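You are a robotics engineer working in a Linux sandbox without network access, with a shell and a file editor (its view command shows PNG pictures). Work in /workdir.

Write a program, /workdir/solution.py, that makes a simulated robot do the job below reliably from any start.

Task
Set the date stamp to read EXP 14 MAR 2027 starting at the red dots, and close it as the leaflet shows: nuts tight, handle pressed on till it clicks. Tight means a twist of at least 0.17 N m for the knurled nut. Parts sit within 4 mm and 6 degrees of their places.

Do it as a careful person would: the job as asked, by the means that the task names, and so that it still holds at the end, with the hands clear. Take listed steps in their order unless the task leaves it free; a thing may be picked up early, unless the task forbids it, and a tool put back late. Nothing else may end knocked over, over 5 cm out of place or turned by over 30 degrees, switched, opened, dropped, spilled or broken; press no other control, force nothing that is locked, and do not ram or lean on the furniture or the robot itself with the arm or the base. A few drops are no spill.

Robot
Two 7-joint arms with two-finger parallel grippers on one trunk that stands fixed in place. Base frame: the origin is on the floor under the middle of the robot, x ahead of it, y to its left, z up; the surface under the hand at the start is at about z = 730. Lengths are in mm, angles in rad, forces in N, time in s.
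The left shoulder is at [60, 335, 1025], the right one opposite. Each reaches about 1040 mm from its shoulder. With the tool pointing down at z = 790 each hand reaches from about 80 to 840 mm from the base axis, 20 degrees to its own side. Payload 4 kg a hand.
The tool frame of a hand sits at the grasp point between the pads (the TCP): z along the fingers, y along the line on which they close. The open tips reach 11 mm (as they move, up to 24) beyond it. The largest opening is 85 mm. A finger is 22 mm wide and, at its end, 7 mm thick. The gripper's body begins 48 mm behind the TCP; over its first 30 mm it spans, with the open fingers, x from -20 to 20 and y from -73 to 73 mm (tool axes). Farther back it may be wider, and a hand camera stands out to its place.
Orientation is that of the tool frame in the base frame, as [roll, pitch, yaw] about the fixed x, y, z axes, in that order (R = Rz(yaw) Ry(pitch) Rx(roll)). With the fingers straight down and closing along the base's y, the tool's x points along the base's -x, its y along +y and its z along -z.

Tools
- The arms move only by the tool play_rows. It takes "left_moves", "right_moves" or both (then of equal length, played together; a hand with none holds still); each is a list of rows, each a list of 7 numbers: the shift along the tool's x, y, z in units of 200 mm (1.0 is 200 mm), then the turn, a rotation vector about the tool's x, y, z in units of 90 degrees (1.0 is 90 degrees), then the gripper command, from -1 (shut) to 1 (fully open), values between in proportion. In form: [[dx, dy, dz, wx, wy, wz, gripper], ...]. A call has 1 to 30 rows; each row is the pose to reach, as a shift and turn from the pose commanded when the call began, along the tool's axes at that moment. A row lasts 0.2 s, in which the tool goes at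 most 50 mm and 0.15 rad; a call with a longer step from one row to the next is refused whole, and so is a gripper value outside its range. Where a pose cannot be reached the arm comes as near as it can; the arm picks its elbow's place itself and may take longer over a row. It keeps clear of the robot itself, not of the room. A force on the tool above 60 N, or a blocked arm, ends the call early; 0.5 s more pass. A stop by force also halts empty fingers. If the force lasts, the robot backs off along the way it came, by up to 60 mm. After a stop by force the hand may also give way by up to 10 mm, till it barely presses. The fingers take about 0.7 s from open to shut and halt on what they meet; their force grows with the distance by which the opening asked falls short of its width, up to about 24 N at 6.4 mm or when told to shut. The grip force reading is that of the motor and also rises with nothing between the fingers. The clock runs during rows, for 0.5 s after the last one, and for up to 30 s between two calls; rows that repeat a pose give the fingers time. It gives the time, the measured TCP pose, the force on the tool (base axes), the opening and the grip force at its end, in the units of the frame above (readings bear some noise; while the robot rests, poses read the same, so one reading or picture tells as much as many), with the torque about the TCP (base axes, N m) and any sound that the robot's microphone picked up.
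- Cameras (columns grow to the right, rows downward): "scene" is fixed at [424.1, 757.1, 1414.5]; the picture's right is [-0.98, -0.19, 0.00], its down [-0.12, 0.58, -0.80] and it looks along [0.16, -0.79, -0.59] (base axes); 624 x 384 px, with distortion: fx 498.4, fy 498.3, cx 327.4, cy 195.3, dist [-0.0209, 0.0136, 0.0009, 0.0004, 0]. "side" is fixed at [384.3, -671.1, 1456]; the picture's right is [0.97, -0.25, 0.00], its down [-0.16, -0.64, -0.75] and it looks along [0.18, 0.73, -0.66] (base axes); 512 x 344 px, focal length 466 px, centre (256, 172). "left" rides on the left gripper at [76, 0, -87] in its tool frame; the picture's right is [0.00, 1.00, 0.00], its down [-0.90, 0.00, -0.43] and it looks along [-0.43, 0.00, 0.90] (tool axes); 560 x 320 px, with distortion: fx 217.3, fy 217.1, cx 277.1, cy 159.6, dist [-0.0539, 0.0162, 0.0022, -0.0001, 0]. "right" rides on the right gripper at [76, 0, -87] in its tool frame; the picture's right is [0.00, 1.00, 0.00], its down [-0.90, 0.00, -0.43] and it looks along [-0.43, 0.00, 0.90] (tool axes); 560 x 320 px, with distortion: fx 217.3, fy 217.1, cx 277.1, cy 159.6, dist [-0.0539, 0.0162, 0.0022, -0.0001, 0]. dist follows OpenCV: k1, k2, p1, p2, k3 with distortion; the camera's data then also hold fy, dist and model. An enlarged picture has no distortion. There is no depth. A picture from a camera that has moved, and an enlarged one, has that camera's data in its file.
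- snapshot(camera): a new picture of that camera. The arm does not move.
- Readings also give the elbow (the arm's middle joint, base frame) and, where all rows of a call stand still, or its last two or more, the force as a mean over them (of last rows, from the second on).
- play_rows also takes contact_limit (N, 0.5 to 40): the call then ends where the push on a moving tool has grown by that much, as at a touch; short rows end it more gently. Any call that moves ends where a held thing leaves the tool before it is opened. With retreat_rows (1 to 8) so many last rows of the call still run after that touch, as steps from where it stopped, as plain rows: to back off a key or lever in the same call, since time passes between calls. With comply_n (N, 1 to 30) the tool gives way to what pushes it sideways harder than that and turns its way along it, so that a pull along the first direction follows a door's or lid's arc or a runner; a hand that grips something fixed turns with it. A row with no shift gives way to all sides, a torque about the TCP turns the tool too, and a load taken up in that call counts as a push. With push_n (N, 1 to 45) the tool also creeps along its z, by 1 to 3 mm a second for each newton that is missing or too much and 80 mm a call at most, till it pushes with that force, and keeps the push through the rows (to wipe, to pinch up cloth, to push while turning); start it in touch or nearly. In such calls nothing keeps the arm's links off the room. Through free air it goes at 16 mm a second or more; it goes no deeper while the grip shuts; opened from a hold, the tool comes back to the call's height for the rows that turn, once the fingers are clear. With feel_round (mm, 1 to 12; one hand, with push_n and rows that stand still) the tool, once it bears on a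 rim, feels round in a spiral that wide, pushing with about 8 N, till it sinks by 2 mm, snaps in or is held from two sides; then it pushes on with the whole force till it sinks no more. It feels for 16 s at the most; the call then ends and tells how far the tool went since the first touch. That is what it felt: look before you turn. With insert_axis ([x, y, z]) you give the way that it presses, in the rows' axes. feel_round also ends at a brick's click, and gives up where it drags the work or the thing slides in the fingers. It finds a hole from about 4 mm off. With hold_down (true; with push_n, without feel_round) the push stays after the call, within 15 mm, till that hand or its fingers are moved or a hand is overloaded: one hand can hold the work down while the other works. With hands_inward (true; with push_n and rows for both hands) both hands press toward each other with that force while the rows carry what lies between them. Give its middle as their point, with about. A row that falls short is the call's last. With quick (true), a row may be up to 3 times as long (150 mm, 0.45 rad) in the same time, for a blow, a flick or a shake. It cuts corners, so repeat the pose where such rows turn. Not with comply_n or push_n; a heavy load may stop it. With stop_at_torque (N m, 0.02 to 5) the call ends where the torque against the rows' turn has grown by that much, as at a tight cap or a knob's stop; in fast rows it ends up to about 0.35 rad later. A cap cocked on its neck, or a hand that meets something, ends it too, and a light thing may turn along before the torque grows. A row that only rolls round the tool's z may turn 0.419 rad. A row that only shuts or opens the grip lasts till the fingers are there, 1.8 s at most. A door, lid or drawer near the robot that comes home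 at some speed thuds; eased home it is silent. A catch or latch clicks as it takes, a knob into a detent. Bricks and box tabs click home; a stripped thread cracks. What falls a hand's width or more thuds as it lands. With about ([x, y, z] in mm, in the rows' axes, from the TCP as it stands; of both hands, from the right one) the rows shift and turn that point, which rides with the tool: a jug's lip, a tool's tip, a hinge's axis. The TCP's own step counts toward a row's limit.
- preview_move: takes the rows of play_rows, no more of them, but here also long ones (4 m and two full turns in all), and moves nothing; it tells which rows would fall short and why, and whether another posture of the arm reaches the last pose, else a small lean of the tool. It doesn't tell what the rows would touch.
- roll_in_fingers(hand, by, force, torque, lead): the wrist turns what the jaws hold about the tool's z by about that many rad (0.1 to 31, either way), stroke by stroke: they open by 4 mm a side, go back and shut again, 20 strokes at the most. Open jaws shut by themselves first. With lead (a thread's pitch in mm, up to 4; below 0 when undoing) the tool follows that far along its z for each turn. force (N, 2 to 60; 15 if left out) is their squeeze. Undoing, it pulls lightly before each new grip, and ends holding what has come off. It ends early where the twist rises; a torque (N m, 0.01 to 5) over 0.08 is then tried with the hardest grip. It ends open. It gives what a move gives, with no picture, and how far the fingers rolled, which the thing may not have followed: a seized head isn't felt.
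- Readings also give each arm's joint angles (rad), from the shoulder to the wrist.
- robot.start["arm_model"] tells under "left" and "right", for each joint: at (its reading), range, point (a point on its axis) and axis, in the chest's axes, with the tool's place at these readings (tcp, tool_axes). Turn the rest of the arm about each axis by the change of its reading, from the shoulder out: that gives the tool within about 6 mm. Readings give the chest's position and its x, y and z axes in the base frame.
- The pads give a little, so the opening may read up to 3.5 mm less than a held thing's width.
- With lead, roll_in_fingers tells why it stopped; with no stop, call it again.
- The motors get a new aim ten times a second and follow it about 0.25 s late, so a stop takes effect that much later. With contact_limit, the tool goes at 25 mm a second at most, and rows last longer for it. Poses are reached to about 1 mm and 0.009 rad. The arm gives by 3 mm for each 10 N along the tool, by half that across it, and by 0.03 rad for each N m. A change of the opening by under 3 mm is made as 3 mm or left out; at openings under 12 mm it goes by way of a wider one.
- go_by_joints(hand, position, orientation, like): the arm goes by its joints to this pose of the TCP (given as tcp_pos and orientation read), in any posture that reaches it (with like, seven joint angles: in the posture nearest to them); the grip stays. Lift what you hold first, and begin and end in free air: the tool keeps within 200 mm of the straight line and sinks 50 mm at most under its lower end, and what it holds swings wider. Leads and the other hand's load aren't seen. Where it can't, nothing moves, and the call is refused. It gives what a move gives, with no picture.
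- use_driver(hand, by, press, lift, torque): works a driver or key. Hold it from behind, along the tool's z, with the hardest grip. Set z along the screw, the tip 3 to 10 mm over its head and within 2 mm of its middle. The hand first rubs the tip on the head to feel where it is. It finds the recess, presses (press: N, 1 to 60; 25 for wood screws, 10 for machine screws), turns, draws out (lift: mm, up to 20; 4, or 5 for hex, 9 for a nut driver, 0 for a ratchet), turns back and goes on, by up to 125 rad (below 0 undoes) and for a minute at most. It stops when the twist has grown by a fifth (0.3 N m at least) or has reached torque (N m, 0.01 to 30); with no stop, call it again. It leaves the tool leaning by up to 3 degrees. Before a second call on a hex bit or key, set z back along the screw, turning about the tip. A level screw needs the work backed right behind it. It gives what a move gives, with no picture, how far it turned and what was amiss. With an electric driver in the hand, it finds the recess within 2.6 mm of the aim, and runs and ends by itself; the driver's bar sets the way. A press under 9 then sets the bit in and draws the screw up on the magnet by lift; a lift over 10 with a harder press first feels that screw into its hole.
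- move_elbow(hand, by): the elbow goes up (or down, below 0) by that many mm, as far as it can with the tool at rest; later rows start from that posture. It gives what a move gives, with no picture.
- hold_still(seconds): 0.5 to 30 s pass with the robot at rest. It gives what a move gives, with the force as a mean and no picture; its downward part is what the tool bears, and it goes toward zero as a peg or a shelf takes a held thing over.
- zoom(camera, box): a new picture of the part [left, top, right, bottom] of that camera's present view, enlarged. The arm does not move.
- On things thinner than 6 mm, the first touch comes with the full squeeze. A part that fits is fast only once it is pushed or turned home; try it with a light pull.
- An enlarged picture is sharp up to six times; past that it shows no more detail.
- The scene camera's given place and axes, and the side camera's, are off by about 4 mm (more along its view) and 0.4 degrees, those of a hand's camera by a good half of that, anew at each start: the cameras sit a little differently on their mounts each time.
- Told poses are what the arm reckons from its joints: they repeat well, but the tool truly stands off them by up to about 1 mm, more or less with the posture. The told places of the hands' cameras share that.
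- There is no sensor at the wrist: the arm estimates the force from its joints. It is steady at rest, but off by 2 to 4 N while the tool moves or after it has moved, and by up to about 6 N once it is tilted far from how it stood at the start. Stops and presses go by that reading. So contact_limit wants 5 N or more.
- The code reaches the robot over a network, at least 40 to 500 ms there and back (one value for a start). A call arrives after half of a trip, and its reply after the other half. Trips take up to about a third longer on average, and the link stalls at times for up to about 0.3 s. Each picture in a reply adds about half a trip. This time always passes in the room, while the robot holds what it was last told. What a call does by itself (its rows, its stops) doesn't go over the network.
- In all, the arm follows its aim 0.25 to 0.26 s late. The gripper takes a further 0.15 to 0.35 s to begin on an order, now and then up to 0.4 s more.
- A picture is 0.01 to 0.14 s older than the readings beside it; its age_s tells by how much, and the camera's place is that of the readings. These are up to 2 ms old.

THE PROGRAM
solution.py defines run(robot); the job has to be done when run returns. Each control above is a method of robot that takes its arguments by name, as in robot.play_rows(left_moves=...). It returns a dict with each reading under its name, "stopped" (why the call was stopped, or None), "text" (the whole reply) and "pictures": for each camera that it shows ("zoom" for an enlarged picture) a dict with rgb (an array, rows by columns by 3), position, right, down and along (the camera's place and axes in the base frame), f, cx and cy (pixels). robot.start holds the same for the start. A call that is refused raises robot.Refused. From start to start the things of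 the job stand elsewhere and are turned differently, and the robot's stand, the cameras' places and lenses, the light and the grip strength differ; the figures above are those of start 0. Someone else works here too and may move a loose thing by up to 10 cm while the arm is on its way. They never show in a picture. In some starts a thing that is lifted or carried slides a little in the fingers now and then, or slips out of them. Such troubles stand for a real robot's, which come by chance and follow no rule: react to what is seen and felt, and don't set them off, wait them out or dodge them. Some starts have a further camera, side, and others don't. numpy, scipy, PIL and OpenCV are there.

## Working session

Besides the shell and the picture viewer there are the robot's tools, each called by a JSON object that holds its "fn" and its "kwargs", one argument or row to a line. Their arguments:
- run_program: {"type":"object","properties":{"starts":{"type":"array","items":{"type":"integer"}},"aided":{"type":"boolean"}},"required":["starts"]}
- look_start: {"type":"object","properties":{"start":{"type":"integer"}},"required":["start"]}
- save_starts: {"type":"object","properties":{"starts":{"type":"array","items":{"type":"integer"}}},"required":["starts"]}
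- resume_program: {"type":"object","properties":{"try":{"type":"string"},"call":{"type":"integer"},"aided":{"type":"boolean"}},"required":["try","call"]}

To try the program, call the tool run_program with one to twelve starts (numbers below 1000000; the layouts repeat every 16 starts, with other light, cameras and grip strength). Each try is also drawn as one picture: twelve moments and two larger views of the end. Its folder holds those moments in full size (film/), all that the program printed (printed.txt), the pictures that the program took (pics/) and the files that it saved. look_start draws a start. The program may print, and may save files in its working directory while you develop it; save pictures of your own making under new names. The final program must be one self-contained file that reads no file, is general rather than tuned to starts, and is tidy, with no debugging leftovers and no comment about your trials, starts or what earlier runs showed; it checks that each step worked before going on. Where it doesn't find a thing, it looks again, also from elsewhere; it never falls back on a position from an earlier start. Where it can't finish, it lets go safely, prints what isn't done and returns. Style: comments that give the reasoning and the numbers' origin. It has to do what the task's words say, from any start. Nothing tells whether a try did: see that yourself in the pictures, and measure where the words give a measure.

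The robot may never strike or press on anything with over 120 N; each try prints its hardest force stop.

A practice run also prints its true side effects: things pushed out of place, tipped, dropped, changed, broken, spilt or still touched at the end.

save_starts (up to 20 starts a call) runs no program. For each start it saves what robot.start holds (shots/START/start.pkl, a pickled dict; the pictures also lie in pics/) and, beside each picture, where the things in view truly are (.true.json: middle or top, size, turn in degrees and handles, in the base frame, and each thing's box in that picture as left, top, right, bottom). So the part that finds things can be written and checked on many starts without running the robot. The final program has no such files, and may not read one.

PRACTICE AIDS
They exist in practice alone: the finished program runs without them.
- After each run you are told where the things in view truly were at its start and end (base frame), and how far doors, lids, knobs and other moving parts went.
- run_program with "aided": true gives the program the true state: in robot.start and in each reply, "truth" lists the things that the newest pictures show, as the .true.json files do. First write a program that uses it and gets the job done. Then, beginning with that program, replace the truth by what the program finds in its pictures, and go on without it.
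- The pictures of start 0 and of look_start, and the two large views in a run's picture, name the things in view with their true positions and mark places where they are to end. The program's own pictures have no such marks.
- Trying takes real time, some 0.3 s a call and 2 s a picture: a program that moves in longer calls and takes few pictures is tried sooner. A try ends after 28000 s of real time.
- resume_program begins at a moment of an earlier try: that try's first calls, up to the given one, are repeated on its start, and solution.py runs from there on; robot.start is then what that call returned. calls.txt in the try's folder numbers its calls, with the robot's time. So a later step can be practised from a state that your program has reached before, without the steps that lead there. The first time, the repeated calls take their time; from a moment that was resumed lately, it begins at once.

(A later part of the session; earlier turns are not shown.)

```bash
cd /workdir && cat src/40_picture.py src/45_fitting.py src/50_finding.py
```

```text
# ---------------------------------------------------------------- pictures

def ramp(value, low, high):
    """-1 at low, 1 at high, straight in between."""
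    return np.clip(2 * (value - low) / (high - low) - 1, -1, 1)


class Picture:
    """An enlarged (so undistorted) picture from a hand's camera."""

    def __init__(self, data, arm):
        self.arm, self.tool, self.opening = arm, arm.now, arm.width
        self.told = pose(Rotation.from_matrix(np.array([data["right"], data["down"], data["along"]]).T).as_matrix(),
                         data["position"])
        self.f, self.centre = data["f"], np.array([data["cx"], data["cy"]])
        self.rgb = cv2.GaussianBlur(data["rgb"].astype(np.float32), (0, 0), 0.9)
        self.size = np.array(self.rgb.shape[1::-1])

    @property
    def camera(self):
        return self.told @ self.arm.mount

    def pixels(self, points):
        seen = carry(inv(self.camera), points)
        return self.centre + self.f * seen[..., :2] / np.maximum(seen[..., 2:], 1)

    def point(self, pixels, z):
        """Where the rays through these pixels meet the height z."""
        rays = np.insert((pixels - self.centre) / self.f, 2, 1, axis=-1) @ self.camera[:3, :3].T
        return at(self.camera) + rays * (z - self.camera[2, 3]) / np.minimum(rays[..., 2:], -1e-3)

    def scale(self, point):
        """Pixels per mm at a point."""
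        return self.f / carry(inv(self.camera), point)[..., 2]

    def inside(self, points, margin=3):
        pixels = self.pixels(points)
        return ((pixels > margin) & (pixels < self.size - margin)).all(-1)

    def shows(self, points, margin=3):
        """Which points lie in the picture and above the fingers, which rise from its lower edge."""
        x, _, z = np.moveaxis(carry(inv(self.tool), points) - CAMERA, -1, 0)
        return self.inside(points, margin) & (-x < 0.53 * z)      # the tips' corners stand at 0.58

    @staticmethod
    def sample(image, pixels):
        flat = pixels.reshape(-1, pixels.shape[-2], 2).astype(np.float32)
        values = cv2.remap(image, flat[..., 0], flat[..., 1], cv2.INTER_LINEAR, borderMode=cv2.BORDER_CONSTANT)
        return values.reshape(pixels.shape[:-1] + image.shape[2:])

    @cached_property
    def tones(self):
        """Redness, blueness and brightness as logarithms against the green mat, which takes out the
        camera's colour cast and exposure. The mat is the greenest large area."""
        r, g, b = np.moveaxis(np.log(self.rgb + 4), -1, 0)
        tones = np.dstack([r - g, b - g, g])
        lit = tones[::4, ::4][g[::4, ::4] > np.log(30)]
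        other = lit[:, :2].max(1)
        mat = np.median(lit[other <= np.percentile(other, 8)], 0)
        for _ in range(4):
            mat = np.median(lit[np.abs(lit - mat)[:, :2].sum(1) < 0.12], 0)
        return tones - mat

    def hidden(self, points, boxes):
        """Which points have one of these boxes in the 45 mm between them and the camera."""
        sight = points[:, None] + unit(at(self.camera) - points)[:, None] * np.arange(3, 46, 3)[:, None]
        return np.any([(box.distance(sight) < 1).any(1) for box in boxes] + [np.zeros(len(points), bool)], 0)

    def match(self, edges, t, reach, hiders):
        """For the edge points in view (rows of place and direction), the strongest colour step across
        each, within reach mm. Returns the points, the pixels found and the way across in mm per pixel."""
        points = carry(t, edges[:, :3])
        keep = self.inside(points, 6) & ~self.hidden(points, hiders)
        keep[keep] = self.free[tuple(self.pixels(points[keep]).astype(int).T[::-1])]
        if not keep.any():
            return np.zeros((0, 3)), np.zeros((0, 2)), np.zeros((0, 2))
        edges, scale, pixels = edges[keep], self.scale(points[keep]), self.pixels(points[keep])
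        along = unit(self.pixels(carry(t, edges[:, :3] + 0.1 * edges[:, 3:])) - pixels)
        across = along[:, ::-1] * (1, -1)
        far = np.ceil(max(2, reach * scale.mean())) + 1
        steps = np.arange(-far, far + 0.1, 0.5)
        lines = pixels[:, None] + steps[:, None] * across[:, None]
        colours = sum(self.sample(self.rgb, lines + k * along[:, None]) for k in (-1.5, 0, 1.5))
        rise = np.linalg.norm(colours[:, 2:] - colours[:, :-2], axis=2)
        peak = np.clip(rise.argmax(1), 1, len(steps) - 4)
        before, top, after = (rise[np.arange(len(peak)), peak + k] for k in (-1, 0, 1))
        between = np.clip((before - after) / np.minimum(2 * (before - 2 * top + after), -1e-6), -1, 1)
        return edges[:, :3], pixels + (steps[peak + 1] + between / 2)[:, None] * across, across / scale[:, None]

    @cached_property
    def votes(self):
        """For each colour, how well each pixel fits it, from -1 to 1. The ramps lie between the clusters
        of (redness, blueness): mat (0, 0), greys (0.26, 0.1), wood (0.41, -0.3), brass (0.47, -0.8),
        red (1.4, -0.05) and the mat through the plate (0.03, 0.055)."""
        red, blue, light = np.moveaxis(self.tones, -1, 0)
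        least = np.minimum.reduce
        grey = least([ramp(red, 0.08, 0.2), ramp(red, 0.5, 0.38), ramp(blue, -0.12, 0)])
        white = ramp(self.rgb.min(2), 170, 200)           # so bright that the camera cuts off its colour
        glare = least([ramp(light, 0.45, 0.65), ramp(blue, 0, -0.2)])
        glass = ramp(cv2.GaussianBlur(blue, (0, 0), 1), 0.005, 0.05)
        return self.free * np.array([
            least([ramp(red, 0.2, 0.08), -white]),
            least([ramp(blue, -0.05, -0.2), ramp(blue, -0.7, -0.5), ramp(red, 0.15, 0.3), ramp(red, 0.8, 0.6)]),
            least([np.maximum(ramp(blue, -0.35, -0.6), glare), ramp(red, 0.85, 0.65)]),
            least([ramp(red, 0.5, 0.85), ramp(blue + 0.2 * red, -0.06, 0.04)]),       # not orange
            least([grey, ramp(light, 0.05, -0.2)]),
            np.maximum(grey, white), glass], np.float32)

    def outline(self, boxes, margin=0.0):
        """The pixels that these boxes cover."""
        mask = np.zeros(self.size[::-1], np.uint8)
        for box in boxes:
            corners = carry(box.pose, shell(-box.half - margin, box.half + margin, 40))
            corners = corners[carry(inv(self.camera), corners)[:, 2] > 10]       # those in front of the lens
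            if len(corners) > 2:
                cv2.fillConvexPoly(mask, cv2.convexHull(np.rint(self.pixels(corners)).astype(np.int32)), 1)
        return mask > 0

    @cached_property
    def free(self):
        """The pixels that the hand's own fingers leave free."""
        return ~self.outline([Box(self.tool @ side, *box, margin) for side in (np.eye(4), turn(Z, np.pi))
                              for box, margin in zip(finger_boxes(self.opening), (0.5, 1.5, 4, 4))])

    def overlap(self, skin, poses, votes):
        """For each pose of a skin, the sum of the votes over the pixels it covers, and their number."""
        local = inv(self.camera) @ poses
        turned = local[:, :3, :3].transpose(0, 2, 1)
        points = skin[:, :3] @ turned + local[:, None, :3, 3]
        area = np.maximum(0, -((skin[:, 3:6] @ turned) * points).sum(-1)) * self.f ** 2 / points[..., 2] ** 3
        pixels = self.centre + self.f * points[..., :2] / points[..., 2:]
        area *= ((pixels > 0) & (pixels < self.size - 1)).all(-1)
        pixels[..., 1] += skin[:, 6] * self.size[1]        # the colours' maps are read as one tall picture
        return (area * self.sample(votes.reshape(-1, self.size[0]), pixels)).sum(1), area.sum(1)

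    def brightness(self, point):
        """The picture in grey, as soft at this point as the label sheets are (0.5 mm)."""
        return cv2.GaussianBlur(self.rgb.mean(2), (0, 0), np.sqrt(max(0.1, (0.5 * self.scale(point)) ** 2 - 1.5)))


# ---------------------------------------------------------------- fitting models to pictures
# Each fit starts from a guess and varies it by a shift and a rotation vector about the guess's origin.
# spread gives the six likely sizes of that change (0 holds one fixed), along the given axes.

def varied(guess, axes, changes):
    """The guess under one change of six numbers, or under each of many."""
    changes = np.asarray(changes, float)
    result = np.broadcast_to(guess, changes.shape[:-1] + (4, 4)).copy()
    result[..., :3, :3] = Rotation.from_rotvec(changes[..., 3:] @ axes.T).as_matrix() @ guess[:3, :3]
    result[..., :3, 3] += changes[..., :3] @ axes.T
    return result


def fit_edges(pictures, edges, guess, spread, reaches, axes=np.eye(3), hiders=(), calibrate=None):
    """Lay a model's edges on the pictures' colour edges, looking ever less far (reaches, mm) for them.
    If calibrate is an arm, the mount of its camera is fitted too.
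    Returns the pose and the share of the edges in view that fit; chance alone gives a quarter."""
    spread = np.r_[spread, MOUNT_ERROR if calibrate else []]
    mount = six(calibrate.mount) / MOUNT_ERROR if calibrate else []
    x = np.r_[np.zeros(6), mount]

    def misses(x):
        if calibrate:
            calibrate.mount = nudge((x * spread)[6:])
        t = varied(guess, axes, (x * spread)[:6])
        return np.concatenate([((picture.pixels(carry(t, points)) - found) * across).sum(1)
                               for picture, points, found, across in matches])

    for reach in reaches:
        now = varied(guess, axes, (x * spread)[:6])
        matches = [(picture, *picture.match(edges, now, reach, hiders)) for picture in pictures]
        if sum(len(match[1]) for match in matches) < 12:
            return guess, 0.0
        # Stray matches are levelled off. Neighbouring points share their error, so each counts as
        # 0.6 mm off, and as 2 mm among the many of a calibration.
        soft, error = max(0.16, reach / 4), 2 if calibrate else 0.6
        x = least_squares(lambda x: np.r_[np.arctan(misses(x) / soft) * soft / error, x], x, max_nfev=15).x
    fitted = varied(guess, axes, (x * spread)[:6])
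    matches = [(picture, *picture.match(edges, fitted, 1.5, hiders)) for picture in pictures]
    return fitted, np.mean(np.abs(misses(x)) < 0.45)


def standard(values):
    values = values - values.mean(-1, keepdims=True)
    return values / np.maximum(np.linalg.norm(values, axis=-1, keepdims=True), 1e-3)


def evened(sheet):
    """A label's cells against the paper round them, which takes out the fingers' shadows.
    The rim is left out, as it blends with whatever is next to the block."""
    paper = cv2.morphologyEx(sheet, cv2.MORPH_CLOSE, np.ones((5, 5)))
    return standard((sheet / (paper + 1e-3))[2:-2, 1:-1].ravel())


def fit_label(pictures, kind, guess, spread, axes=np.eye(3)):
    """Lay a block's label on the pictures. Returns the block's pose and the mean correlation."""
    spread, label = np.array(spread, float), evened(kind.label)
    images = [picture.brightness(at(guess)) for picture in pictures]

    def misses(x):
        points = carry(varied(guess, axes, x * spread), kind.label_points).reshape(*kind.label.shape, 3)
        return np.concatenate([evened(picture.sample(image, picture.pixels(points))) - label
                               for picture, image in zip(pictures, images)])

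    x = np.zeros(6)
    for step in (0.25, 0.15, 0.1, 0.05, 0.05, 0.03, 0.03, 0.02):     # Gauss-Newton with ever finer differences
        slope = np.array([misses(x + step * e) - misses(x - step * e) for e in np.eye(6)[spread > 0]]) / (2 * step)
        free = x[spread > 0]
        x[spread > 0] -= np.linalg.solve(slope @ slope.T + 1e-3 * np.eye(len(free)), slope @ misses(x) + 1e-3 * free)
    return varied(guess, axes, x * spread), 1 - (misses(x) ** 2).sum() / (2 * len(pictures))


def climb(score, guess, spread, axes, rounds, count=96):
    """The pose that scores most. Each round tries many poses and narrows down on the best twelve."""
    random = np.random.default_rng(0)
    middle, scatter = np.zeros(6), np.diag(spread)
    for _ in range(rounds):
        tries = middle + random.standard_normal((count, len(scatter))) @ scatter
        best = tries[np.argsort(score(varied(guess, axes, tries)))[-12:]]
        middle, scatter = best.mean(0), np.vstack([(best - middle) / np.sqrt(12) * 0.85, 0.3 * scatter])
    return varied(guess, axes, middle)


def fit_skin(views, skin, guess, spread, axes=np.eye(3), rounds=10):
    """Move a skin to where it gathers the most votes; views are pairs of a picture and its votes.
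    Returns the pose, its votes and their mean."""
    t = climb(lambda poses: sum(picture.overlap(skin, poses, votes)[0] for picture, votes in views),
              guess, spread, axes, rounds)
    total, area = sum(np.ravel(picture.overlap(skin, t[None], votes)) for picture, votes in views)
    return t, total, total / max(area, 1)


def likeness(picture, kind, poses):
    """For each pose of a block, the correlation of the picture with its whole label, rim and all."""
    points = kind.label_points @ poses[:, :3, :3].transpose(0, 2, 1) + poses[:, None, :3, 3]
    return standard(picture.sample(picture.brightness(at(poses[0])), picture.pixels(points))) @ standard(kind.label.ravel())


def refit(pictures, kind, guess, spread, axes=np.eye(3)):
    """A part's exact pose near a guess, as a Thing, or None if the pictures do not show it there."""
    spread = np.array(spread, float)
    if kind.label is not None:
        t, match = fit_label(pictures, kind, guess, spread / 2, axes)
        if match < 0.9:       # too far off for that: search more widely first
            guess = climb(partial(likeness, pictures[0], kind), guess, 1.5 * spread, axes, 6, 800)
            t, match = max((t, match), fit_label(pictures, kind, guess, spread / 2, axes), key=lambda fit: fit[1])
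        return Thing(kind, t, match) if match > 0.83 else None
    views = [(picture, picture.votes) for picture in pictures]
    t, _, match = fit_skin(views, kind.skin, guess, spread, axes, 14)
    if kind.edges is None or lean(guess) > 0.6:
        return Thing(kind, t, match) if match > 0.25 else None
    # mirror-like brass, the dark nut and the clear plate show their edges better than their colours
    t, share = max((fit_edges(pictures, kind.edges, start, spread, reaches, axes)
                    for start, reaches in product((guess, t), ((3.5, 2, 1, 0.7), (1.5, 1, 0.7)))), key=lambda fit: fit[1])
    return Thing(kind, t, share) if share > 0.42 else None


# ---------------------------------------------------------------- finding things

FLAT = (1, 1, 0, 0, 0, 1)             # a standing thing shifts sideways and turns about the vertical


def patches(picture, mask, z, least, most):
    """The middles at height z of the connected patches of a mask that are least to most mm^2 large."""
    count, _, stats, middles = cv2.connectedComponentsWithStats(mask.astype(np.uint8))
    points = picture.point(middles[1:count], z)
    areas = stats[1:count, cv2.CC_STAT_AREA] / picture.scale(points) ** 2
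    order = np.argsort(-areas)
    return points[order][(least < areas[order]) & (areas[order] < most)]


def find_frame(picture, z):
    """The frame's pose, tried in every direction from each red spot, or None."""
    poses = np.array([shift(*spot) @ turn(Z, rad(angle)) @ shift(94, side)
                      for spot in patches(picture, picture.votes[RED] > 0, z, 20, 260)
                      for angle in range(0, 360, 4) for side in (-12, 12)])
    if len(poses):
        votes, _ = picture.overlap(FRAME_SKIN, poses, picture.votes)
        t, _, match = fit_skin([(picture, picture.votes)], FRAME_SKIN, poses[votes.argmax()], (4, 4, 0, 0, 0, 0.04))
        if match > 0.45:
            return t
    return None


@lru_cache(maxsize=None)
def label_bank():
    """Every label at every turn of 5 degrees on 37 x 37 mm: (name, turn), pattern and the cells it covers."""
    keys, patterns, masks = [], [], []
    for name, label in LABELS.items():
        for angle in range(0, 360, 5):
            middle = (np.array(label.shape[::-1]) - 1) / 2
            warp = cv2.getRotationMatrix2D(tuple(middle), angle, 1)
            warp[:, 2] += 18 - middle
            mask = cv2.warpAffine(np.ones_like(label), warp, (37, 37)).ravel() > 0.7
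            pattern = cv2.warpAffine(label, warp, (37, 37), borderMode=cv2.BORDER_REPLICATE).ravel()
            pattern = (pattern - pattern[mask].mean()) * mask
            keys.append((name, rad(angle)))
            patterns.append(unit(pattern))
            masks.append(mask)
    return keys, np.array(patterns, np.float32), np.array(masks, np.float32)


def label_guesses(picture, frame):
    """Where labels may face up: for each place, the three best guesses of kind and pose."""
    top = frame @ shift(z=BOARD + 33)
    corners = carry(inv(top), picture.point(picture.size * np.array([(0, 0), (0, 1), (1, 0), (1, 1)]), top[2, 3]))
    low, high = np.maximum(corners.min(0)[:2], SEARCHED[0]), np.minimum(corners.max(0)[:2], SEARCHED[1])
    if (high - low).min() < 30:
        return
    # the picture as from straight above, 1 mm to a cell
    x, y = np.meshgrid(np.arange(low[0] - 18, high[0] + 18), np.arange(high[1] + 18, low[1] - 18, -1))
    points = carry(top, np.dstack([x, y, 0 * x]))
    image = picture.sample(picture.brightness(points[len(x) // 2, x.shape[1] // 2]), picture.pixels(points))
    # only where thin dark strokes lie on something bright is it worth comparing
    paper = cv2.morphologyEx(image, cv2.MORPH_CLOSE, np.ones((6, 6)))
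    ink = cv2.blur(paper - image, (11, 11)) / (cv2.blur(paper, (11, 11)) + 10)
    grey = cv2.blur(picture.sample(picture.votes[GREY], picture.pixels(points)), (9, 9))
    printed = picture.sample(picture.outline([leaflet(frame)]).astype(np.float32), picture.pixels(points)) > 0
    rows, columns = np.nonzero(((ink > 0.12) & (grey > 0.5) & picture.shows(points) & ~printed)[18:-18, 18:-18])
    if not len(rows):
        return
    keys, patterns, masks = label_bank()
    windows = np.lib.stride_tricks.sliding_window_view(image, (37, 37))[rows, columns].reshape(len(rows), -1)
    strength = np.sqrt(np.maximum(windows ** 2 @ masks.T - (windows @ masks.T) ** 2 / masks.sum(1), 1e3))
    scores, places = windows @ patterns.T / strength, points[rows + 18, columns + 18]
    while scores.max() > 0.55:
        near = np.linalg.norm(places - places[scores.max(1).argmax()], axis=1)
        guesses = []
        for _ in range(3):
            row, k = np.unravel_index(np.where(near[:, None] < 9, scores, 0).argmax(), scores.shape)
            name, angle = keys[k]
            guesses.append((BLOCKS[name], shift(*places[row] - 16.5 * Z) @ turn(Z, heading(frame) + angle)))
            scores[np.ix_(near < 9, [key[0] == name and np.cos(key[1] - angle) > 0.8 for key in keys])] = 0
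        scores[near < 11] = 0
        yield guesses


def showing(pictures, kind, t):
    """Whether the pictures together show the whole of a part."""
    return np.any([picture.shows(carry(t, kind.balls[:, :3])) for picture in pictures], 0).all()


def find_blocks(pictures, frame):
    """The blocks whose labels face up."""
    found = []
    for picture in pictures:
        for guesses in label_guesses(picture, frame):
            t = guesses[0][1]
            if any(gap(t, thing.pose) < 11 for thing in found) or not showing([picture], *guesses[0]):
                continue
            # a block beside the board stands lower, so farther along the line of sight
            lower = picture.point(picture.pixels(at(t) + 16.5 * Z), frame[2, 3] + TABLE + 33) - 16.5 * Z
            drop = shift(*lower - at(t)) if floor(frame, lower) < frame[2, 3] + BOARD else np.eye(4)
            fits = [(kind, *fit_label([picture], kind, drop @ guess, (1, 1, 0, 0, 0, 0.07))) for kind, guess in guesses]
            # the 0 has no underline: only its place within the rim tells which way up it is
            kind, t, match = max(fits, key=lambda fit: fit[2] + 0.3 * likeness(picture, fit[0], fit[1][None])[0])
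            if match > 0.88 and not any(gap(t, thing.pose) < 11 for thing in found):
                found.append(Thing(kind, t, match))
    return found


def find_things(pictures, frame, known):
    """All loose things that these pictures show, but for those known to be there."""
    found = [thing for thing in find_blocks(pictures, frame) if all(gap(thing.pose, old.pose) > 8 for old in known)]
    views = []
    for picture in pictures:
        ground = picture.point(np.indices(picture.size).T, frame[2, 3] + BOARD)
        place = carry(inv(frame), ground)[..., :2]
        searched = ((SEARCHED[0] < place) & (place < SEARCHED[1])).all(-1) & picture.shows(ground, 0)
        views.append((picture, picture.votes * (searched & ~picture.outline(stamp_frame(frame) + [leaflet(frame)], 1.5))))
        views[-1][1][GLASS] *= on_board(frame, ground)        # the grey table is bluer than the mat, too

    def explain(thing):
        """A thing's pixels have no say about any other."""
        for picture, votes in views:
            votes[:, picture.outline(thing.boxes(), 1.5)] = 0

    for thing in found + known:
        explain(thing)
    for colour, kinds, least, most in ((RED, [HANDLE], 500, 3000), (BRASS, [WEDGE], 100, 1200), (DARK, [NUT], 170, 1100),
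                                       (WOOD, TIPPED, 130, 1800), (GLASS, [PLATE], 1500, 9000)):
        for picture, votes in views:
            mask = cv2.morphologyEx((votes[colour] > 0).astype(np.uint8), cv2.MORPH_OPEN, np.ones((3, 3)))
            for point in patches(picture, mask, frame[2, 3] + BOARD + kinds[0].half.min(), least, most):
                if all(gap(shift(*point), thing.pose) > 12 for thing in found):
                    thing = fit_part(views, frame, kinds, point)
                    if thing:
                        found.append(thing)
                        explain(thing)
    return found


def fit_part(views, frame, kinds, point):
    """The part of one of these kinds, lying in whichever way, that best explains the patch at a point."""
    views = [view for view in views if view[0].shows(point + kinds[0].half[0] * np.array([X, -X, Y, -Y])).any()]
    if not views:
        return None
    fits = []
    for kind in kinds:
        size = kind.half.max()
        for rest in kind.rests:
            poses = np.array([shift(*point[:2], floor(frame, point)) @ turn(Z, rad(angle)) @ rest
                              for angle in range(0, 360, 10)])
            votes = sum(picture.overlap(kind.skin, poses, votes)[0] for picture, votes in views)
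            guess, spread = poses[votes.argmax()], (size / 3, min(size / 3, 8), 0, 0, 0, min(0.15, 8 / size))
            fits.append((kind, *fit_skin(views, kind.skin, guess, spread, level(guess @ inv(rest))[:3, :3], 7)))
    # shadows and reflections blur the outline, so a nut or wedge counts as tipped only if that fits clearly better
    kind, t, _, _ = max(fits, key=lambda fit: fit[2] * (1.4 if fit[0].edges is not None and lean(fit[1]) < 0.1 else 1))
    if not showing([picture for picture, _ in views], kind, t):
        return None
    t, _, match = fit_skin(views, kind.skin, t, (1.5, 1.5, 0, 0, 0, 1.5 / kind.half.max()))
    return Thing(kind, t, match) if match > 0.2 else None
```

```bash
cd /workdir && cat src/60_grasps.py src/70_bench.py
```

```text
# ---------------------------------------------------------------- grasps

class Grasp:
    """The tool's pose in a part's axes, the width between the pads and how well they cover the part (to 1).
    fits: whether the part can go into the stamp in this grasp."""

    def __init__(self, t, width, cover, fits):
        self.pose, self.width, self.cover, self.fits = t, width, cover, fits


@lru_cache(maxsize=None)
def grasps(kind):
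    """The grasps of a kind: from all round each closing line, more or less deep and off the middle."""
    result, itself = [], Thing(kind, np.eye(4)).boxes()
    angles = [0, 180] + [sign * angle for angle in (4, 10, 20, 30, 45, 55, 65, 78, 90, 102, 115, 125, 135, 150) for sign in (1, -1)]
    for side, (spin, width, low, high) in enumerate(kind.sides):
        touch, is_line, tip = cells(low, high, 1), low[0] == high[0], fingertip(width)
        for flip, angle, aside, deep in product((0,) if len(kind.spins) > 1 else (0, 180), angles,
                                                (0, -5.5, 5.5), (-5, -2, 1, 3.5, 7, 12)):
            t = shift(*touch.mean(0)) @ aimed(flip, angle) @ shift(aside, 0, deep - tip)
            x, _, z = carry(inv(t), touch).T
            # 10 mm of a line or 200 mm^2 of a face under the pad hold a part well
            cover = min(1, np.sum((np.abs(x) < 11) & (z < tip - 0.5)) / (10 if is_line else 200))
            fits = side == 0 and abs(angle) <= kind.slant and not (is_line and aside) and cover > 0.55
            t = turn(Z, rad(spin)) @ t
            if cover > 0.4 and clearance(moved(t, hand_balls(width + 4)), itself) > 0.5:
                result.append(Grasp(t, width, cover - abs(aside) / 50, fits))
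    return result


def tool_lean(t):
    """Angle between the fingers and straight down."""
    return np.pi - lean(t)


def usable(kind, t):
    """The grasps of a part at this pose that close level and come from above, the best first."""
    return usable_with(kind, tuple(t[2, :3].round(3)))


@lru_cache(maxsize=256)
def usable_with(kind, up):
    leans = {grasp: np.arccos(np.clip(-grasp.pose[:3, 2] @ up, -1, 1)) for grasp in grasps(kind)
             if abs(grasp.pose[:3, 1] @ up) < 0.2}
    return sorted((grasp for grasp in leans if leans[grasp] < rad(57)), key=lambda grasp: 2 * leans[grasp] - grasp.cover)


def backed(t, by):
    return t @ shift(z=-by)


def hover(tool):
    """Where the hand waits before it takes a part and after it has left one."""
    return raised(backed(tool, 20), LIFT - 20)


def reach_for(arm, kind, grasp, t, boxes, gaps, lift=LIFT):
    """A tool pose from which this arm takes or leaves a part at pose t in this grasp without touching
    any of the boxes, and the opening to come or go with (gaps: the room beside the pads to try); or None."""
    spins = kind.spins if lean(t) < 0.3 else kind.spins[::max(1, len(kind.spins) // 2)]
    tools = [tool for tool in t @ spins @ grasp.pose if arm.stretch(raised(tool, lift)) < REACH]
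    # the last joint has most room when the camera is on the side away from the shoulder
    tools.sort(key=lambda tool: -tool[:2, 0] @ (at(tool) - arm.shoulder)[:2])
    near = [box for box in boxes if box.distance(at(t)) < 160]
    for tool in tools:
        if clearance(moved(tool, hand_balls(grasp.width)), near) < 0:
            if tool_lean(tool) > 0.1 and clearance(moved(tool, hand_balls(grasp.width)), near[:1]) < 0:
                return None           # it is the table that is in the way, and no other turn helps
            continue
        for opening in grasp.width + 2 * np.array(gaps):
            swept = np.vstack([moved(place, hand_balls(opening)) for place in
                               (tool, backed(tool, 10), backed(tool, 20), raised(tool, 15))])
            if clearance(swept, near) >= 0:
                postures = [arm.posture(place) for place in (tool, raised(tool, lift), raised(hover(tool), lift - LIFT))]
                if all(joints is not None for joints in postures) and clearance(arm.outline(postures[0], opening, False), boxes) >= 0:
                    return tool, opening
                break
    return None


# ---------------------------------------------------------------- moving about and looking

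MARGIN = 2.5                     # kept from loose things, whose places are known to about 2 mm


class Bench:
    """The two arms and what is known of the work: the frame, the loose things and those fitted."""

    def __init__(self, robot):
        self.link = Link(robot)
        self.arms = [Arm(self.link, "left"), Arm(self.link, "right")]
        self.active = None            # one arm works at a time while the other waits in its parking place
        self.frame = None
        self.things, self.fitted = [], []
        self.margin = MARGIN

    def room(self):
        """What the whole arm has to keep clear of."""
        if self.frame is not None:
            return [Box(self.frame, (-1500, WALL, -800), (1500, WALL + 200, 1200)), leaflet(self.frame, 6),
                    Box(np.eye(4), (-200, -450, 0), (140, 450, 1080))]                 # the robot's own trunk
        # nothing is seen yet: stay above the leaflet's height, and go out no farther than to park or turn round
        left, right = (max(540, abs(arm.start[1, 3]) + 170) for arm in self.arms)
        return [Box(np.eye(4), *corners) for corners in (((150, -900, 0), (1500, 900, START_HEIGHT + 280)),
                                                         ((-500, left, 0), (1500, 1500, 2000)),
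                                                         ((-500, -1500, 0), (1500, -right, 2000)))]

    def obstacles(self, but=()):
        """What the fingers have to keep clear of, the table first."""
        return [Box(self.frame, (-700, -500, -200), (700, 600, TABLE + 1.5)),
                Box(self.frame, (*BOARD_SIZE[0], TABLE), (*BOARD_SIZE[1], BOARD + 1.5)),
                *stamp_frame(self.frame, 1.5), *self.room(),
                *(box for thing in self.fitted for box in thing.boxes()),
                *(box for thing in self.things if thing not in but for box in thing.boxes(self.margin))]

    def skyline(self):
        """What to stay above on the way: the height of a standing block anywhere, and all that is taller."""
        if self.frame is None:
            return self.room()
        top = self.frame[2, 3] + BOARD + 38
        return [Box(np.eye(4), (100, -900, 0), (1500, 900, top)), *self.room(),
                *(box for box in stamp_frame(self.frame, 5)[1:3]),
                *(box for thing in self.things + self.fitted for box in thing.boxes(4)
                  if carry(box.pose, shell(-box.half, box.half, 1e3))[:, 2].max() > top)]

    def parking(self, arm):
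        return shift(370, arm.side * 400, START_HEIGHT + 440) @ aimed(180 + arm.side * 10, 0)

    def park(self, arm):
        self.travel(arm, self.parking(arm))
        self.active = None

    def travel(self, arm, goal):
        """Go to a pose in free air by the joints, over higher poses where the direct way is not clear."""
        if self.active not in (None, arm):
            self.park(self.active)
        self.active = arm
        boxes, start = self.skyline(), arm.read("joint angles")

        def above(t, by):
            """Higher, and nearer to the shoulder as far as the reach wants it."""
            inward = unit((arm.shoulder - at(t)) * (1, 1, 0))
            return next((higher for back in range(0, 200, 20)
                         if arm.stretch(higher := shift(*back * inward + by * Z) @ t) < REACH - 10), t)

        def room(joints):
            return clearance(arm.outline(joints, arm.width), boxes)

        def clear(a, b):
            least = min(0, room(a) - 1, room(b) - 1)      # the ends have been checked against the things themselves
            return all(room(joints) >= least for joints in np.linspace(a, b, int(np.abs(b - a).max() / 0.06) + 2))

        up, over = above(arm.now, 50), above(goal, 50)
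        high, high_over = above(arm.now, 150), above(goal, 150)
        for route in ([], [up], [over], [up, over], [high, high_over], [up, high, self.parking(arm), high_over, over]):
            postures = [arm.posture(t) for t in route + [goal]]
            if any(joints is None for joints in postures) or any(room(joints) < 0 for joints in postures[:-1]):
                continue
            if all(map(clear, [start] + postures, postures)):
                try:
                    for t, joints in zip(route + [goal], postures):
                        arm.swing(t, joints)
                    return
                except self.link.robot.Refused as refusal:
                    self.link.log("refused", refusal)  #DBG
                    start = arm.read("joint angles")
        arm.barred.append(goal)
        raise Blocked(f"the {arm.name} arm found no clear way")

    def go_look(self, point, distance, arm=None, yaw=0, tilt=15):
        """Bring a camera to this distance from a point, as nearly as can be with the given tilt and yaw
        (from facing away from the shoulder); at tilt 15 it looks straight down. Returns the arm."""
        views = []
        for other, turned, tilted, farther in product([arm] if arm else self.arms, range(-150, 180, 30),
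                                                      range(-5, 60, 10), (0, 60)):
            away = np.degrees(np.arctan2(*(point - other.shoulder)[1::-1]))
            axes = aimed(30 * round(away / 30) + 180 + turned, tilted)
            sight = carry(axes, (-np.sin(rad(15)), 0, np.cos(rad(15))))      # the middle of the view above the fingers
            t = shift(*point - (distance + farther) * sight - carry(axes, CAMERA)) @ axes
            cost = abs(tilted - tilt) + abs(turned - yaw) / 6 + farther / 4 + 14 * (self.active not in (None, other))
            views.append((cost + other.stretch(t) / 1000, other, t))
        for _, other, t in sorted(views, key=lambda view: view[0]):
            joints = other.posture(t, REACH - 10)
            if joints is not None and clearance(other.outline(joints, other.width), self.skyline()) > 5:
                try:
                    self.travel(other, t)
                    return other
                except Blocked:
                    continue
        raise Trouble("a place on the board cannot be looked at")

    def find_frame(self):
        """Find the frame, then learn from several views of it how each hand's camera really sits."""
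        for arm in self.arms:
            arm.slide((0, 0, START_HEIGHT + 420 - arm.now[2, 3]), 40)
        for arm in self.arms:
            self.park(arm)
        for x, y in ((640, 0), (640, 220), (640, -220), (450, 0)):
            point = np.array([x, y, START_HEIGHT + 30])
            picture = self.go_look(point, 460, tilt=25).picture(point, 430)
            self.frame = find_frame(picture, point[2])
            if self.frame is not None:
                break
        else:
            raise Trouble("the stamp's frame was not found")
        for arm in sorted(self.arms, key=lambda arm: arm is not self.active):
            pictures = []
            # opposite turns tell the camera's offset from the frame's place, opposite tilts tell the heights
            for distance, yaw, tilt in ((200, -90, 45), (290, -30, 15), (170, 30, 15), (200, 90, 45)):
                self.go_look(at(self.frame), distance, arm, yaw, tilt)
                pictures += [arm.picture(carry(self.frame, (x, 0, 10)), span) for x, span in ((0, 170), (-85, 85), (85, 85))]
            for picture in pictures[::3]:
                self.link.log("cal", at(picture.tool).round(), np.degrees([heading(picture.tool), tool_lean(picture.tool)]).round())  #DBG
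            self.frame, share = fit_edges(pictures, FRAME_EDGES, self.frame, (5, 5, 8, 0, 0, 0.05),
                                          (6, 5, 3, 2, 1, 1, 0.7), calibrate=arm)
            self.link.log("frame", arm.name, at(self.frame).round(2), np.degrees(heading(self.frame)).round(2), share, (six(arm.mount) * (1, 1, 1, 1e3, 1e3, 1e3)).round(2))  #DBG
            if share < 0.5:
                raise Trouble(f"the frame does not look as it should to the {arm.name} camera")

    def take_stock(self, pictures):
        """Bring the list of loose things up to date with these pictures."""
        found = find_things(pictures, self.frame, self.fitted)

        def gone(old):
            votes, area = sum(np.ravel(picture.overlap(old.kind.skin, old.pose[None], picture.votes)) for picture in pictures)
            # near the board's edge the height may have been mistaken, so only the place on the table counts
            return (any(gap(level(old.pose, 0), level(new.pose, 0)) < 13 for new in found)
                    or showing(pictures, old.kind, old.pose) and votes < -0.3 * area)

        self.things = [old for old in self.things if not gone(old)] + found
        self.link.log("stock", *[f"{t.kind.name}{at(t.pose).round().astype(int).tolist()}/{np.degrees(lean(t.pose)):.0f}:{t.match:.2f}" for t in found])  #DBG
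        return found

    def survey(self, places):
        """Look down on each of these places (x, y in the frame's axes) that is not yet well seen."""
        pictures = []
        for place in places:
            point = carry(self.frame, (*place, 0))
            patch = point + shell((-75, -75, 0), (75, 75, 0), 75)
            if not pictures or not np.any([picture.shows(patch) for picture in pictures], 0).all():
                pictures.append(self.go_look(point, 340).picture(point, 230))
        self.take_stock(pictures)

    def survey_board(self, offset=0):
        rows = [[(x + offset, y + offset / 2) for y in (-150, -25, 100)] for x in (-270, -135, 0, 135, 270)]
        places = [place for k, row in enumerate(rows) for place in row[::(-1) ** k]]
        self.survey(places if gap(self.frame @ shift(-100), self.arms[self.active is self.arms[1]].now)
                    < gap(self.frame @ shift(100), self.arms[self.active is self.arms[1]].now) else places[::-1])
```

```bash
cd /workdir && cat src/80_handling.py
```

```text
# ---------------------------------------------------------------- taking parts and putting them down

PICK_GAPS = (8, 5.5, 3.5)        # room beside each pad on the way to a part, the most that neighbours allow
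LEAVE_GAPS = (4,)
TOUCH = 8.0                      # N; the force reading is off by up to 6 N
SPARES = [BLOCKS[name] for name in ("3", "5", "MAY")]       # not needed, so left where they are


class Handler(Bench):
    """Gets a loose part into the fingers, in a grasp in which it can be fitted."""

    def __init__(self, robot):
        super().__init__(robot)
        self.lost_at = None           # where a part was last seen before it went missing
        self.misses = []              # the poses at which parts turned out not to be
        self.lay = None               # the way the part in the fingers lay before it was taken

    def by_turn(self):
        """The arms, the one that is at work first."""
        return sorted(self.arms, key=lambda arm: arm is not self.active)

    def choose(self, kind):
        """The handiest loose part of a kind, searched for ever more widely if none is known.
        Each miss at a place costs one more search before that place is believed again."""
        def doubt(thing):
            return sum(gap(thing.pose, t) < 15 for t in self.misses)

        for search in range(5):
            trusted = [thing for thing in self.things if doubt(thing) <= search]
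            # a label that is nowhere to be seen must be on a block that has tipped over
            tipped = [thing for thing in trusted if thing.kind in TIPPED and kind.label is not None
                      and thing.kind.half[0] == kind.half[0] and self.lost_at is None]
            known = [thing for thing in trusted if thing.kind is kind] or tipped
            if known:
                self.lost_at = None
                return min(known, key=lambda thing: (doubt(thing), not on_board(self.frame, at(thing.pose), -5),
                                                     thing.match < 0.4, gap(thing.pose, self.frame)))
            if self.lost_at is not None:
                place, self.lost_at = carry(inv(self.frame), self.lost_at)[:2], None
                self.survey(np.clip(place + [(0, 0), (-70, 60), (-70, -60), (70, -60), (70, 60)], (-330, -200), (330, 110)))
            else:
                self.survey_board(15 * search - 30)
        raise Trouble(f"no {kind.name} was found")

    def miss(self, thing, why):
        """Strike a part off the list, to be looked for again."""
        self.things = [other for other in self.things if other is not thing]
        self.lost_at = at(thing.pose)
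        self.misses.append(thing.pose)
        return Missed(f"the {thing.kind.name} {why}")

    def inspect(self, thing):
        """Look at a part and its neighbours from close by. Returns the part as it is now."""
        point, size = at(thing.pose), thing.kind.half.max()
        distance, span = 180 + 2.5 * size, 120 + 1.5 * size
        pictures = [self.go_look(point, distance).picture(point, span)]
        if not on_frame(self.frame, point):
            near = [new for new in self.take_stock(pictures) if gap(new.pose, thing.pose) < 20]
            if not near:
                raise self.miss(thing, "is not where it was")
            thing = min(near, key=lambda new: gap(new.pose, thing.pose))
            if (lean(thing.pose) < 0.2 or thing.kind is HANDLE) and on_board(self.frame, at(thing.pose), 12):
                return thing
        # One view does not tell what a part stands on or how it leans.
        pictures += [self.go_look(point, distance - 40, yaw=yaw, tilt=45).picture(point, span - 40) for yaw in (-60, 60)]
        tips = 0.3 * (thing.kind in TIPPED or thing.kind is WEDGE and lean(thing.pose) > 0.2)
        sight = unit(at(thing.pose) - at(pictures[0].camera))
        fits = [refit(pictures, thing.kind, shift(*rise * sight / sight[2]) @ thing.pose, (2, 2, 3, tips, tips, 1.5 / size))
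                for rise in (0, BOARD - TABLE, TABLE - BOARD)]
        self.link.log("views", *[fit and (at(fit.pose).round(1), round(np.degrees(lean(fit.pose))), round(fit.match, 2)) for fit in fits])  #DBG
        if not any(fits):
            raise self.miss(thing, "does not look the same from other sides")
        thing.pose = max(filter(None, fits), key=lambda fit: fit.match).pose
        return thing

    def fit_for(self, arm, kind, grasp, goal):
        """The tool's pose and opening with which this arm can fit a part in this grasp, or None."""
        return reach_for(arm, kind, grasp, goal, self.obstacles(), LEAVE_GAPS)

    def holds(self, kind, t, *others):
        """The pairs of arm and grasp that suit a part at pose t and, if any are given, at one of the other poses."""
        also = {grasp for other in others for grasp in usable(kind, other)}
        return [(arm, grasp) for grasp in usable(kind, t) if grasp in also or not others for arm in self.by_turn()]

    def ways_to_take(self, thing, holds, t=None):
        """Those of the holds (arm, grasp) in which a part can be taken, where it is or at the pose t,
        each with the tool's pose and the opening."""
        boxes = self.obstacles([thing])
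        for arm, grasp in holds:
            reach = reach_for(arm, thing.kind, grasp, thing.pose if t is None else t, boxes, PICK_GAPS)
            if reach:
                yield arm, grasp, *reach

    def spots(self, thing):
        """Free places on the board in front of the frame or beside it, those with room all round first."""
        places = carry(self.frame, cells((-250, -170, BOARD), (250, 110, BOARD), 20))
        boxes = self.obstacles([thing] if thing.kind is PLATE else [])[2:]
        room = np.min([box.distance(places + 10 * Z) for box in boxes], 0)
        stretch = np.max([np.linalg.norm((places - arm.shoulder)[:, :2], axis=1) for arm in self.arms], 0)
        cost = 6 * np.maximum(0, 65 - room) + np.abs(stretch - 600) + 0.3 * np.linalg.norm(places - at(self.frame), axis=1)
        chosen = []
        for k in np.argsort(cost):
            if room[k] > 38 and all(np.linalg.norm(places[k] - other) > 55 for other in chosen):
                chosen.append(places[k])
        return chosen[:12]

    def places(self, thing, rests, wanted):
        """Poses on free spots of the board, lying in one of the ways rests, from which a part could be taken
        in one of the holds wanted (None: in any)."""
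        kind, boxes = thing.kind, self.obstacles([thing])[2:]
        for spot, angle, rest in product(self.spots(thing), range(0, 360, 45), rests):
            t = shift(*spot) @ turn(Z, heading(self.frame) + rad(angle)) @ rest
            fits = clearance(moved(t, kind.balls), boxes) > 5 and on_board(self.frame, carry(t, kind.balls[:, :3])).all()
            if fits and (wanted is None or any(self.ways_to_take(thing, wanted, t))):
                yield t

    def restage(self, thing, rests, wanted):
        """A way to take a part so that it can be put down at one of those places, and the places; or None."""
        ways = list(islice(self.ways_to_take(thing, self.holds(thing.kind, thing.pose, *rests)), 12))
        places = self.places(thing, rests, wanted) if ways else []
        for t in places:
            for way in ways:
                if way[1] in usable(thing.kind, t) and any(self.ways_to_take(thing, [way[:2]], t)):
                    return way, chain([t], places)
        return None

    def plan(self, thing, fitting):
        """The next move with a part, or None: the way to take it and, unless it can go straight into the stamp,
        places to leave it. fitting: the holds in which it could be fitted; None if its label is not yet known."""
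        kind = thing.kind
        if lean(thing.pose) < 0.2:
            way = next(self.ways_to_take(thing, fitting or []), None)
            return (way, None) if way else self.restage(thing, [kind.upright], fitting)
        # A quarter turn takes a grasp that leans by 45 degrees, so a part on its head goes on its side first.
        turns = [turn(axis, rad(angle)) for axis in (X, Y) for angle in (90, -90)] if lean(thing.pose) > 2.4 else [np.eye(4)]
        rests, lying = [kind.resting(t) for t in turns], kind.settled(thing.pose)
        # if the hand cannot lean that way here, the part is first moved as it lies
        return (self.restage(thing, rests, fitting if len(rests) == 1 else None)
                or self.restage(thing, [lying], self.holds(kind, lying, *rests)))

    def make_room(self, thing, fitting):
        """For a part that the fingers cannot get at: a neighbour and the move that takes it out of the way,
        or else the part itself and a move that passes closer to the neighbours."""
        others = [other for other in self.things
                  if other is not thing and other.kind not in SPARES and gap(other.pose, thing.pose) < 130]
        for other in sorted(others, key=lambda other: gap(other.pose, thing.pose)):
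            self.things.remove(other)
            in_the_way = self.plan(thing, fitting)
            self.things.append(other)
            if in_the_way and self.restage(other, [other.kind.settled(other.pose)], None):
                other = self.inspect(other)
                return other, self.restage(other, [other.kind.settled(other.pose)], None)
        self.margin = 0
        move = self.plan(thing, fitting)
        self.margin = MARGIN
        return thing, move

    def fetch(self, kind, goal):
        """Take a part of this kind so that it can be fitted at the pose goal. Returns the arm."""
        fitting = [(arm, grasp) for arm, grasp in self.holds(kind, goal) if grasp.fits and self.fit_for(arm, kind, grasp, goal)]
        if not fitting:
            raise Trouble(f"the {kind.name}'s place is out of reach")
        for _ in range(6):
            thing = self.inspect(self.choose(kind))
            if thing.kind is kind or thing.kind in TIPPED:
                wanted = fitting if thing.kind is kind else None
                move = self.plan(thing, wanted)
                if move is None:
                    thing, move = self.make_room(thing, wanted)
                if move is None:
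                    raise self.miss(thing, "cannot be taken where it is")
                way, places = move
                self.pick(thing, *way)
                if places is None:
                    return way[0]
                self.put_down(way[0], places)
        raise Missed(f"the {kind.name} could not be got into the right grasp")

    def close_up(self, arm, kind, t):
        return arm.picture(at(t), max(70, 1.4 * kind.half[0]))

    def pick(self, thing, arm, grasp, tool, opening):
        """Take a part. It is looked at before each move towards it, since someone may shift it."""
        kind = thing.kind
        self.link.log("pick", kind.name, arm.name, at(thing.pose).round(1), at(tool).round(1), np.degrees([heading(tool), tool_lean(tool)]).round(), opening, (six(grasp.pose)[:3]).round(1), round(grasp.cover, 2))  #DBG
        arm.set_fingers(opening)
        self.travel(arm, hover(tool))
        for down in (False, True):
            seen = refit([self.close_up(arm, kind, thing.pose)], kind, thing.pose, np.multiply(FLAT, (2, 2, 0, 0, 0, 1 / kind.half.max())))
            self.link.log("seen", seen and ((at(seen.pose) - at(thing.pose)).round(2), round(np.degrees(six(seen.pose @ inv(thing.pose))[5]), 2), round(seen.match, 2)))  #DBG
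            if seen is None or gap(seen.pose, thing.pose) > (3.5 if down else 7):
                raise self.miss(thing, "has moved")
            # a round part's turn does not matter
            spin = inv(seen.pose) @ pose(thing.pose[:3, :3], at(seen.pose)) if len(kind.spins) > 2 and lean(thing.pose) < 0.3 else np.eye(4)
            tool, thing.pose = seen.pose @ spin @ inv(thing.pose) @ tool, seen.pose @ spin
            if not down:
                arm.steer(backed(tool, 20), 15)
                if arm.steer(tool, 5, contact_limit=TOUCH)["stopped"]:
                    if gap(tool, arm.now) > 3.5:
                        raise self.miss(thing, "cannot be reached: the fingers touch something")
                    # the table is a little higher than reckoned, and the part with it
                    rise = arm.now[2, 3] + 1 - tool[2, 3]
                    tool, thing.pose = raised(tool, rise), raised(thing.pose, rise)
                    arm.slide(Z)
        if gap(tool, arm.now) > 1:
            arm.steer(tool)
        if abs(arm.set_fingers(0) - grasp.width) > 4:
            arm.set_fingers(opening)
            raise self.miss(thing, "is not between the pads as it should be")
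        self.things.remove(thing)
        # the pads centre the part between them and square it up
        off = carry(inv(arm.now), at(tool)) * (1, 0, 1)
        arm.held, arm.grasp = Thing(kind, shift(*off) @ inv(grasp.pose)), grasp
        self.lay = kind.settled(thing.pose)
        self.close_up(arm, kind, thing.pose)  #DBG
        arm.slide(LIFT * Z, 12)

    def see_held(self, arm):
        """Measure where the part is between the pads. Returns whether it still sits about as it was taken."""
        kind, tool = arm.held.kind, arm.now
        taken, axes = tool @ arm.held.pose, np.c_[unit(np.cross(tool[:3, 1], Z)), tool[:3, 1], Z]
        seen = refit([self.close_up(arm, kind, taken)], kind, taken, (2, 0.5, 0, 0, 0, 0.03 if kind is PLATE else 0), axes)
        self.link.log("held", seen and (((at(seen.pose) - at(taken)) @ axes).round(2), np.degrees(six(seen.pose @ inv(taken))[3:] @ axes).round(2), round(seen.match, 2)))  #DBG
        if seen:
            arm.held.pose = inv(tool) @ seen.pose
        return seen is not None and gap(seen.pose, taken) < 3

    def put_down(self, arm, places):
        """Put the held part down at the first of these poses that the arm can get to and that is free."""
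        kind = arm.held.kind
        for place in places:
            reach = arm.grasp in usable(kind, place) and reach_for(arm, kind, arm.grasp, place, self.obstacles(), PICK_GAPS)
            if not reach:
                continue
            tool, opening = reach
            self.link.log("put", at(place).round(1), np.degrees([heading(tool), tool_lean(tool)]).round())  #DBG
            try:
                self.travel(arm, raised(tool, LIFT))
            except Blocked:
                continue
            place = tool @ inv(arm.grasp.pose)
            self.see_held(arm)
            tool = place @ inv(arm.held.pose)
            if arm.steer(raised(tool, -4), 4, contact_limit=TOUCH)["stopped"]:
                if arm.now[2, 3] > tool[2, 3] + 12:      # more than it can have slid: something lies there
                    arm.barred.append(tool)
                    arm.slide((arm.aloft - arm.now[2, 3]) * Z)
                    continue
                arm.slide(0.5 * Z)
            self.things.append(Thing(kind, place))
            return self.let_go(arm, opening)
        raise Trouble(f"there is no place to put the {kind.name} down")

    def let_go(self, arm, opening):
        arm.held = None
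        arm.set_fingers(opening)
        arm.play([backed(arm.order, 8), backed(arm.order, 20), hover(arm.order)])

    def back_off(self):
        """After a miss: get the hand up, and empty. A part that it still holds is put down, to be taken anew."""
        arm = self.active
        if arm is None:
            return
        if arm.held and not arm.holding:
            self.lost_at, arm.held = carry(arm.now, at(arm.held.pose)), None
        if arm.aloft > arm.now[2, 3] + 2:
            arm.slide((arm.aloft - arm.now[2, 3]) * Z, 10)
        if arm.held:
            kind = arm.held.kind
            self.put_down(arm, self.places(arm.held, [kind.upright, self.lay], None))
```

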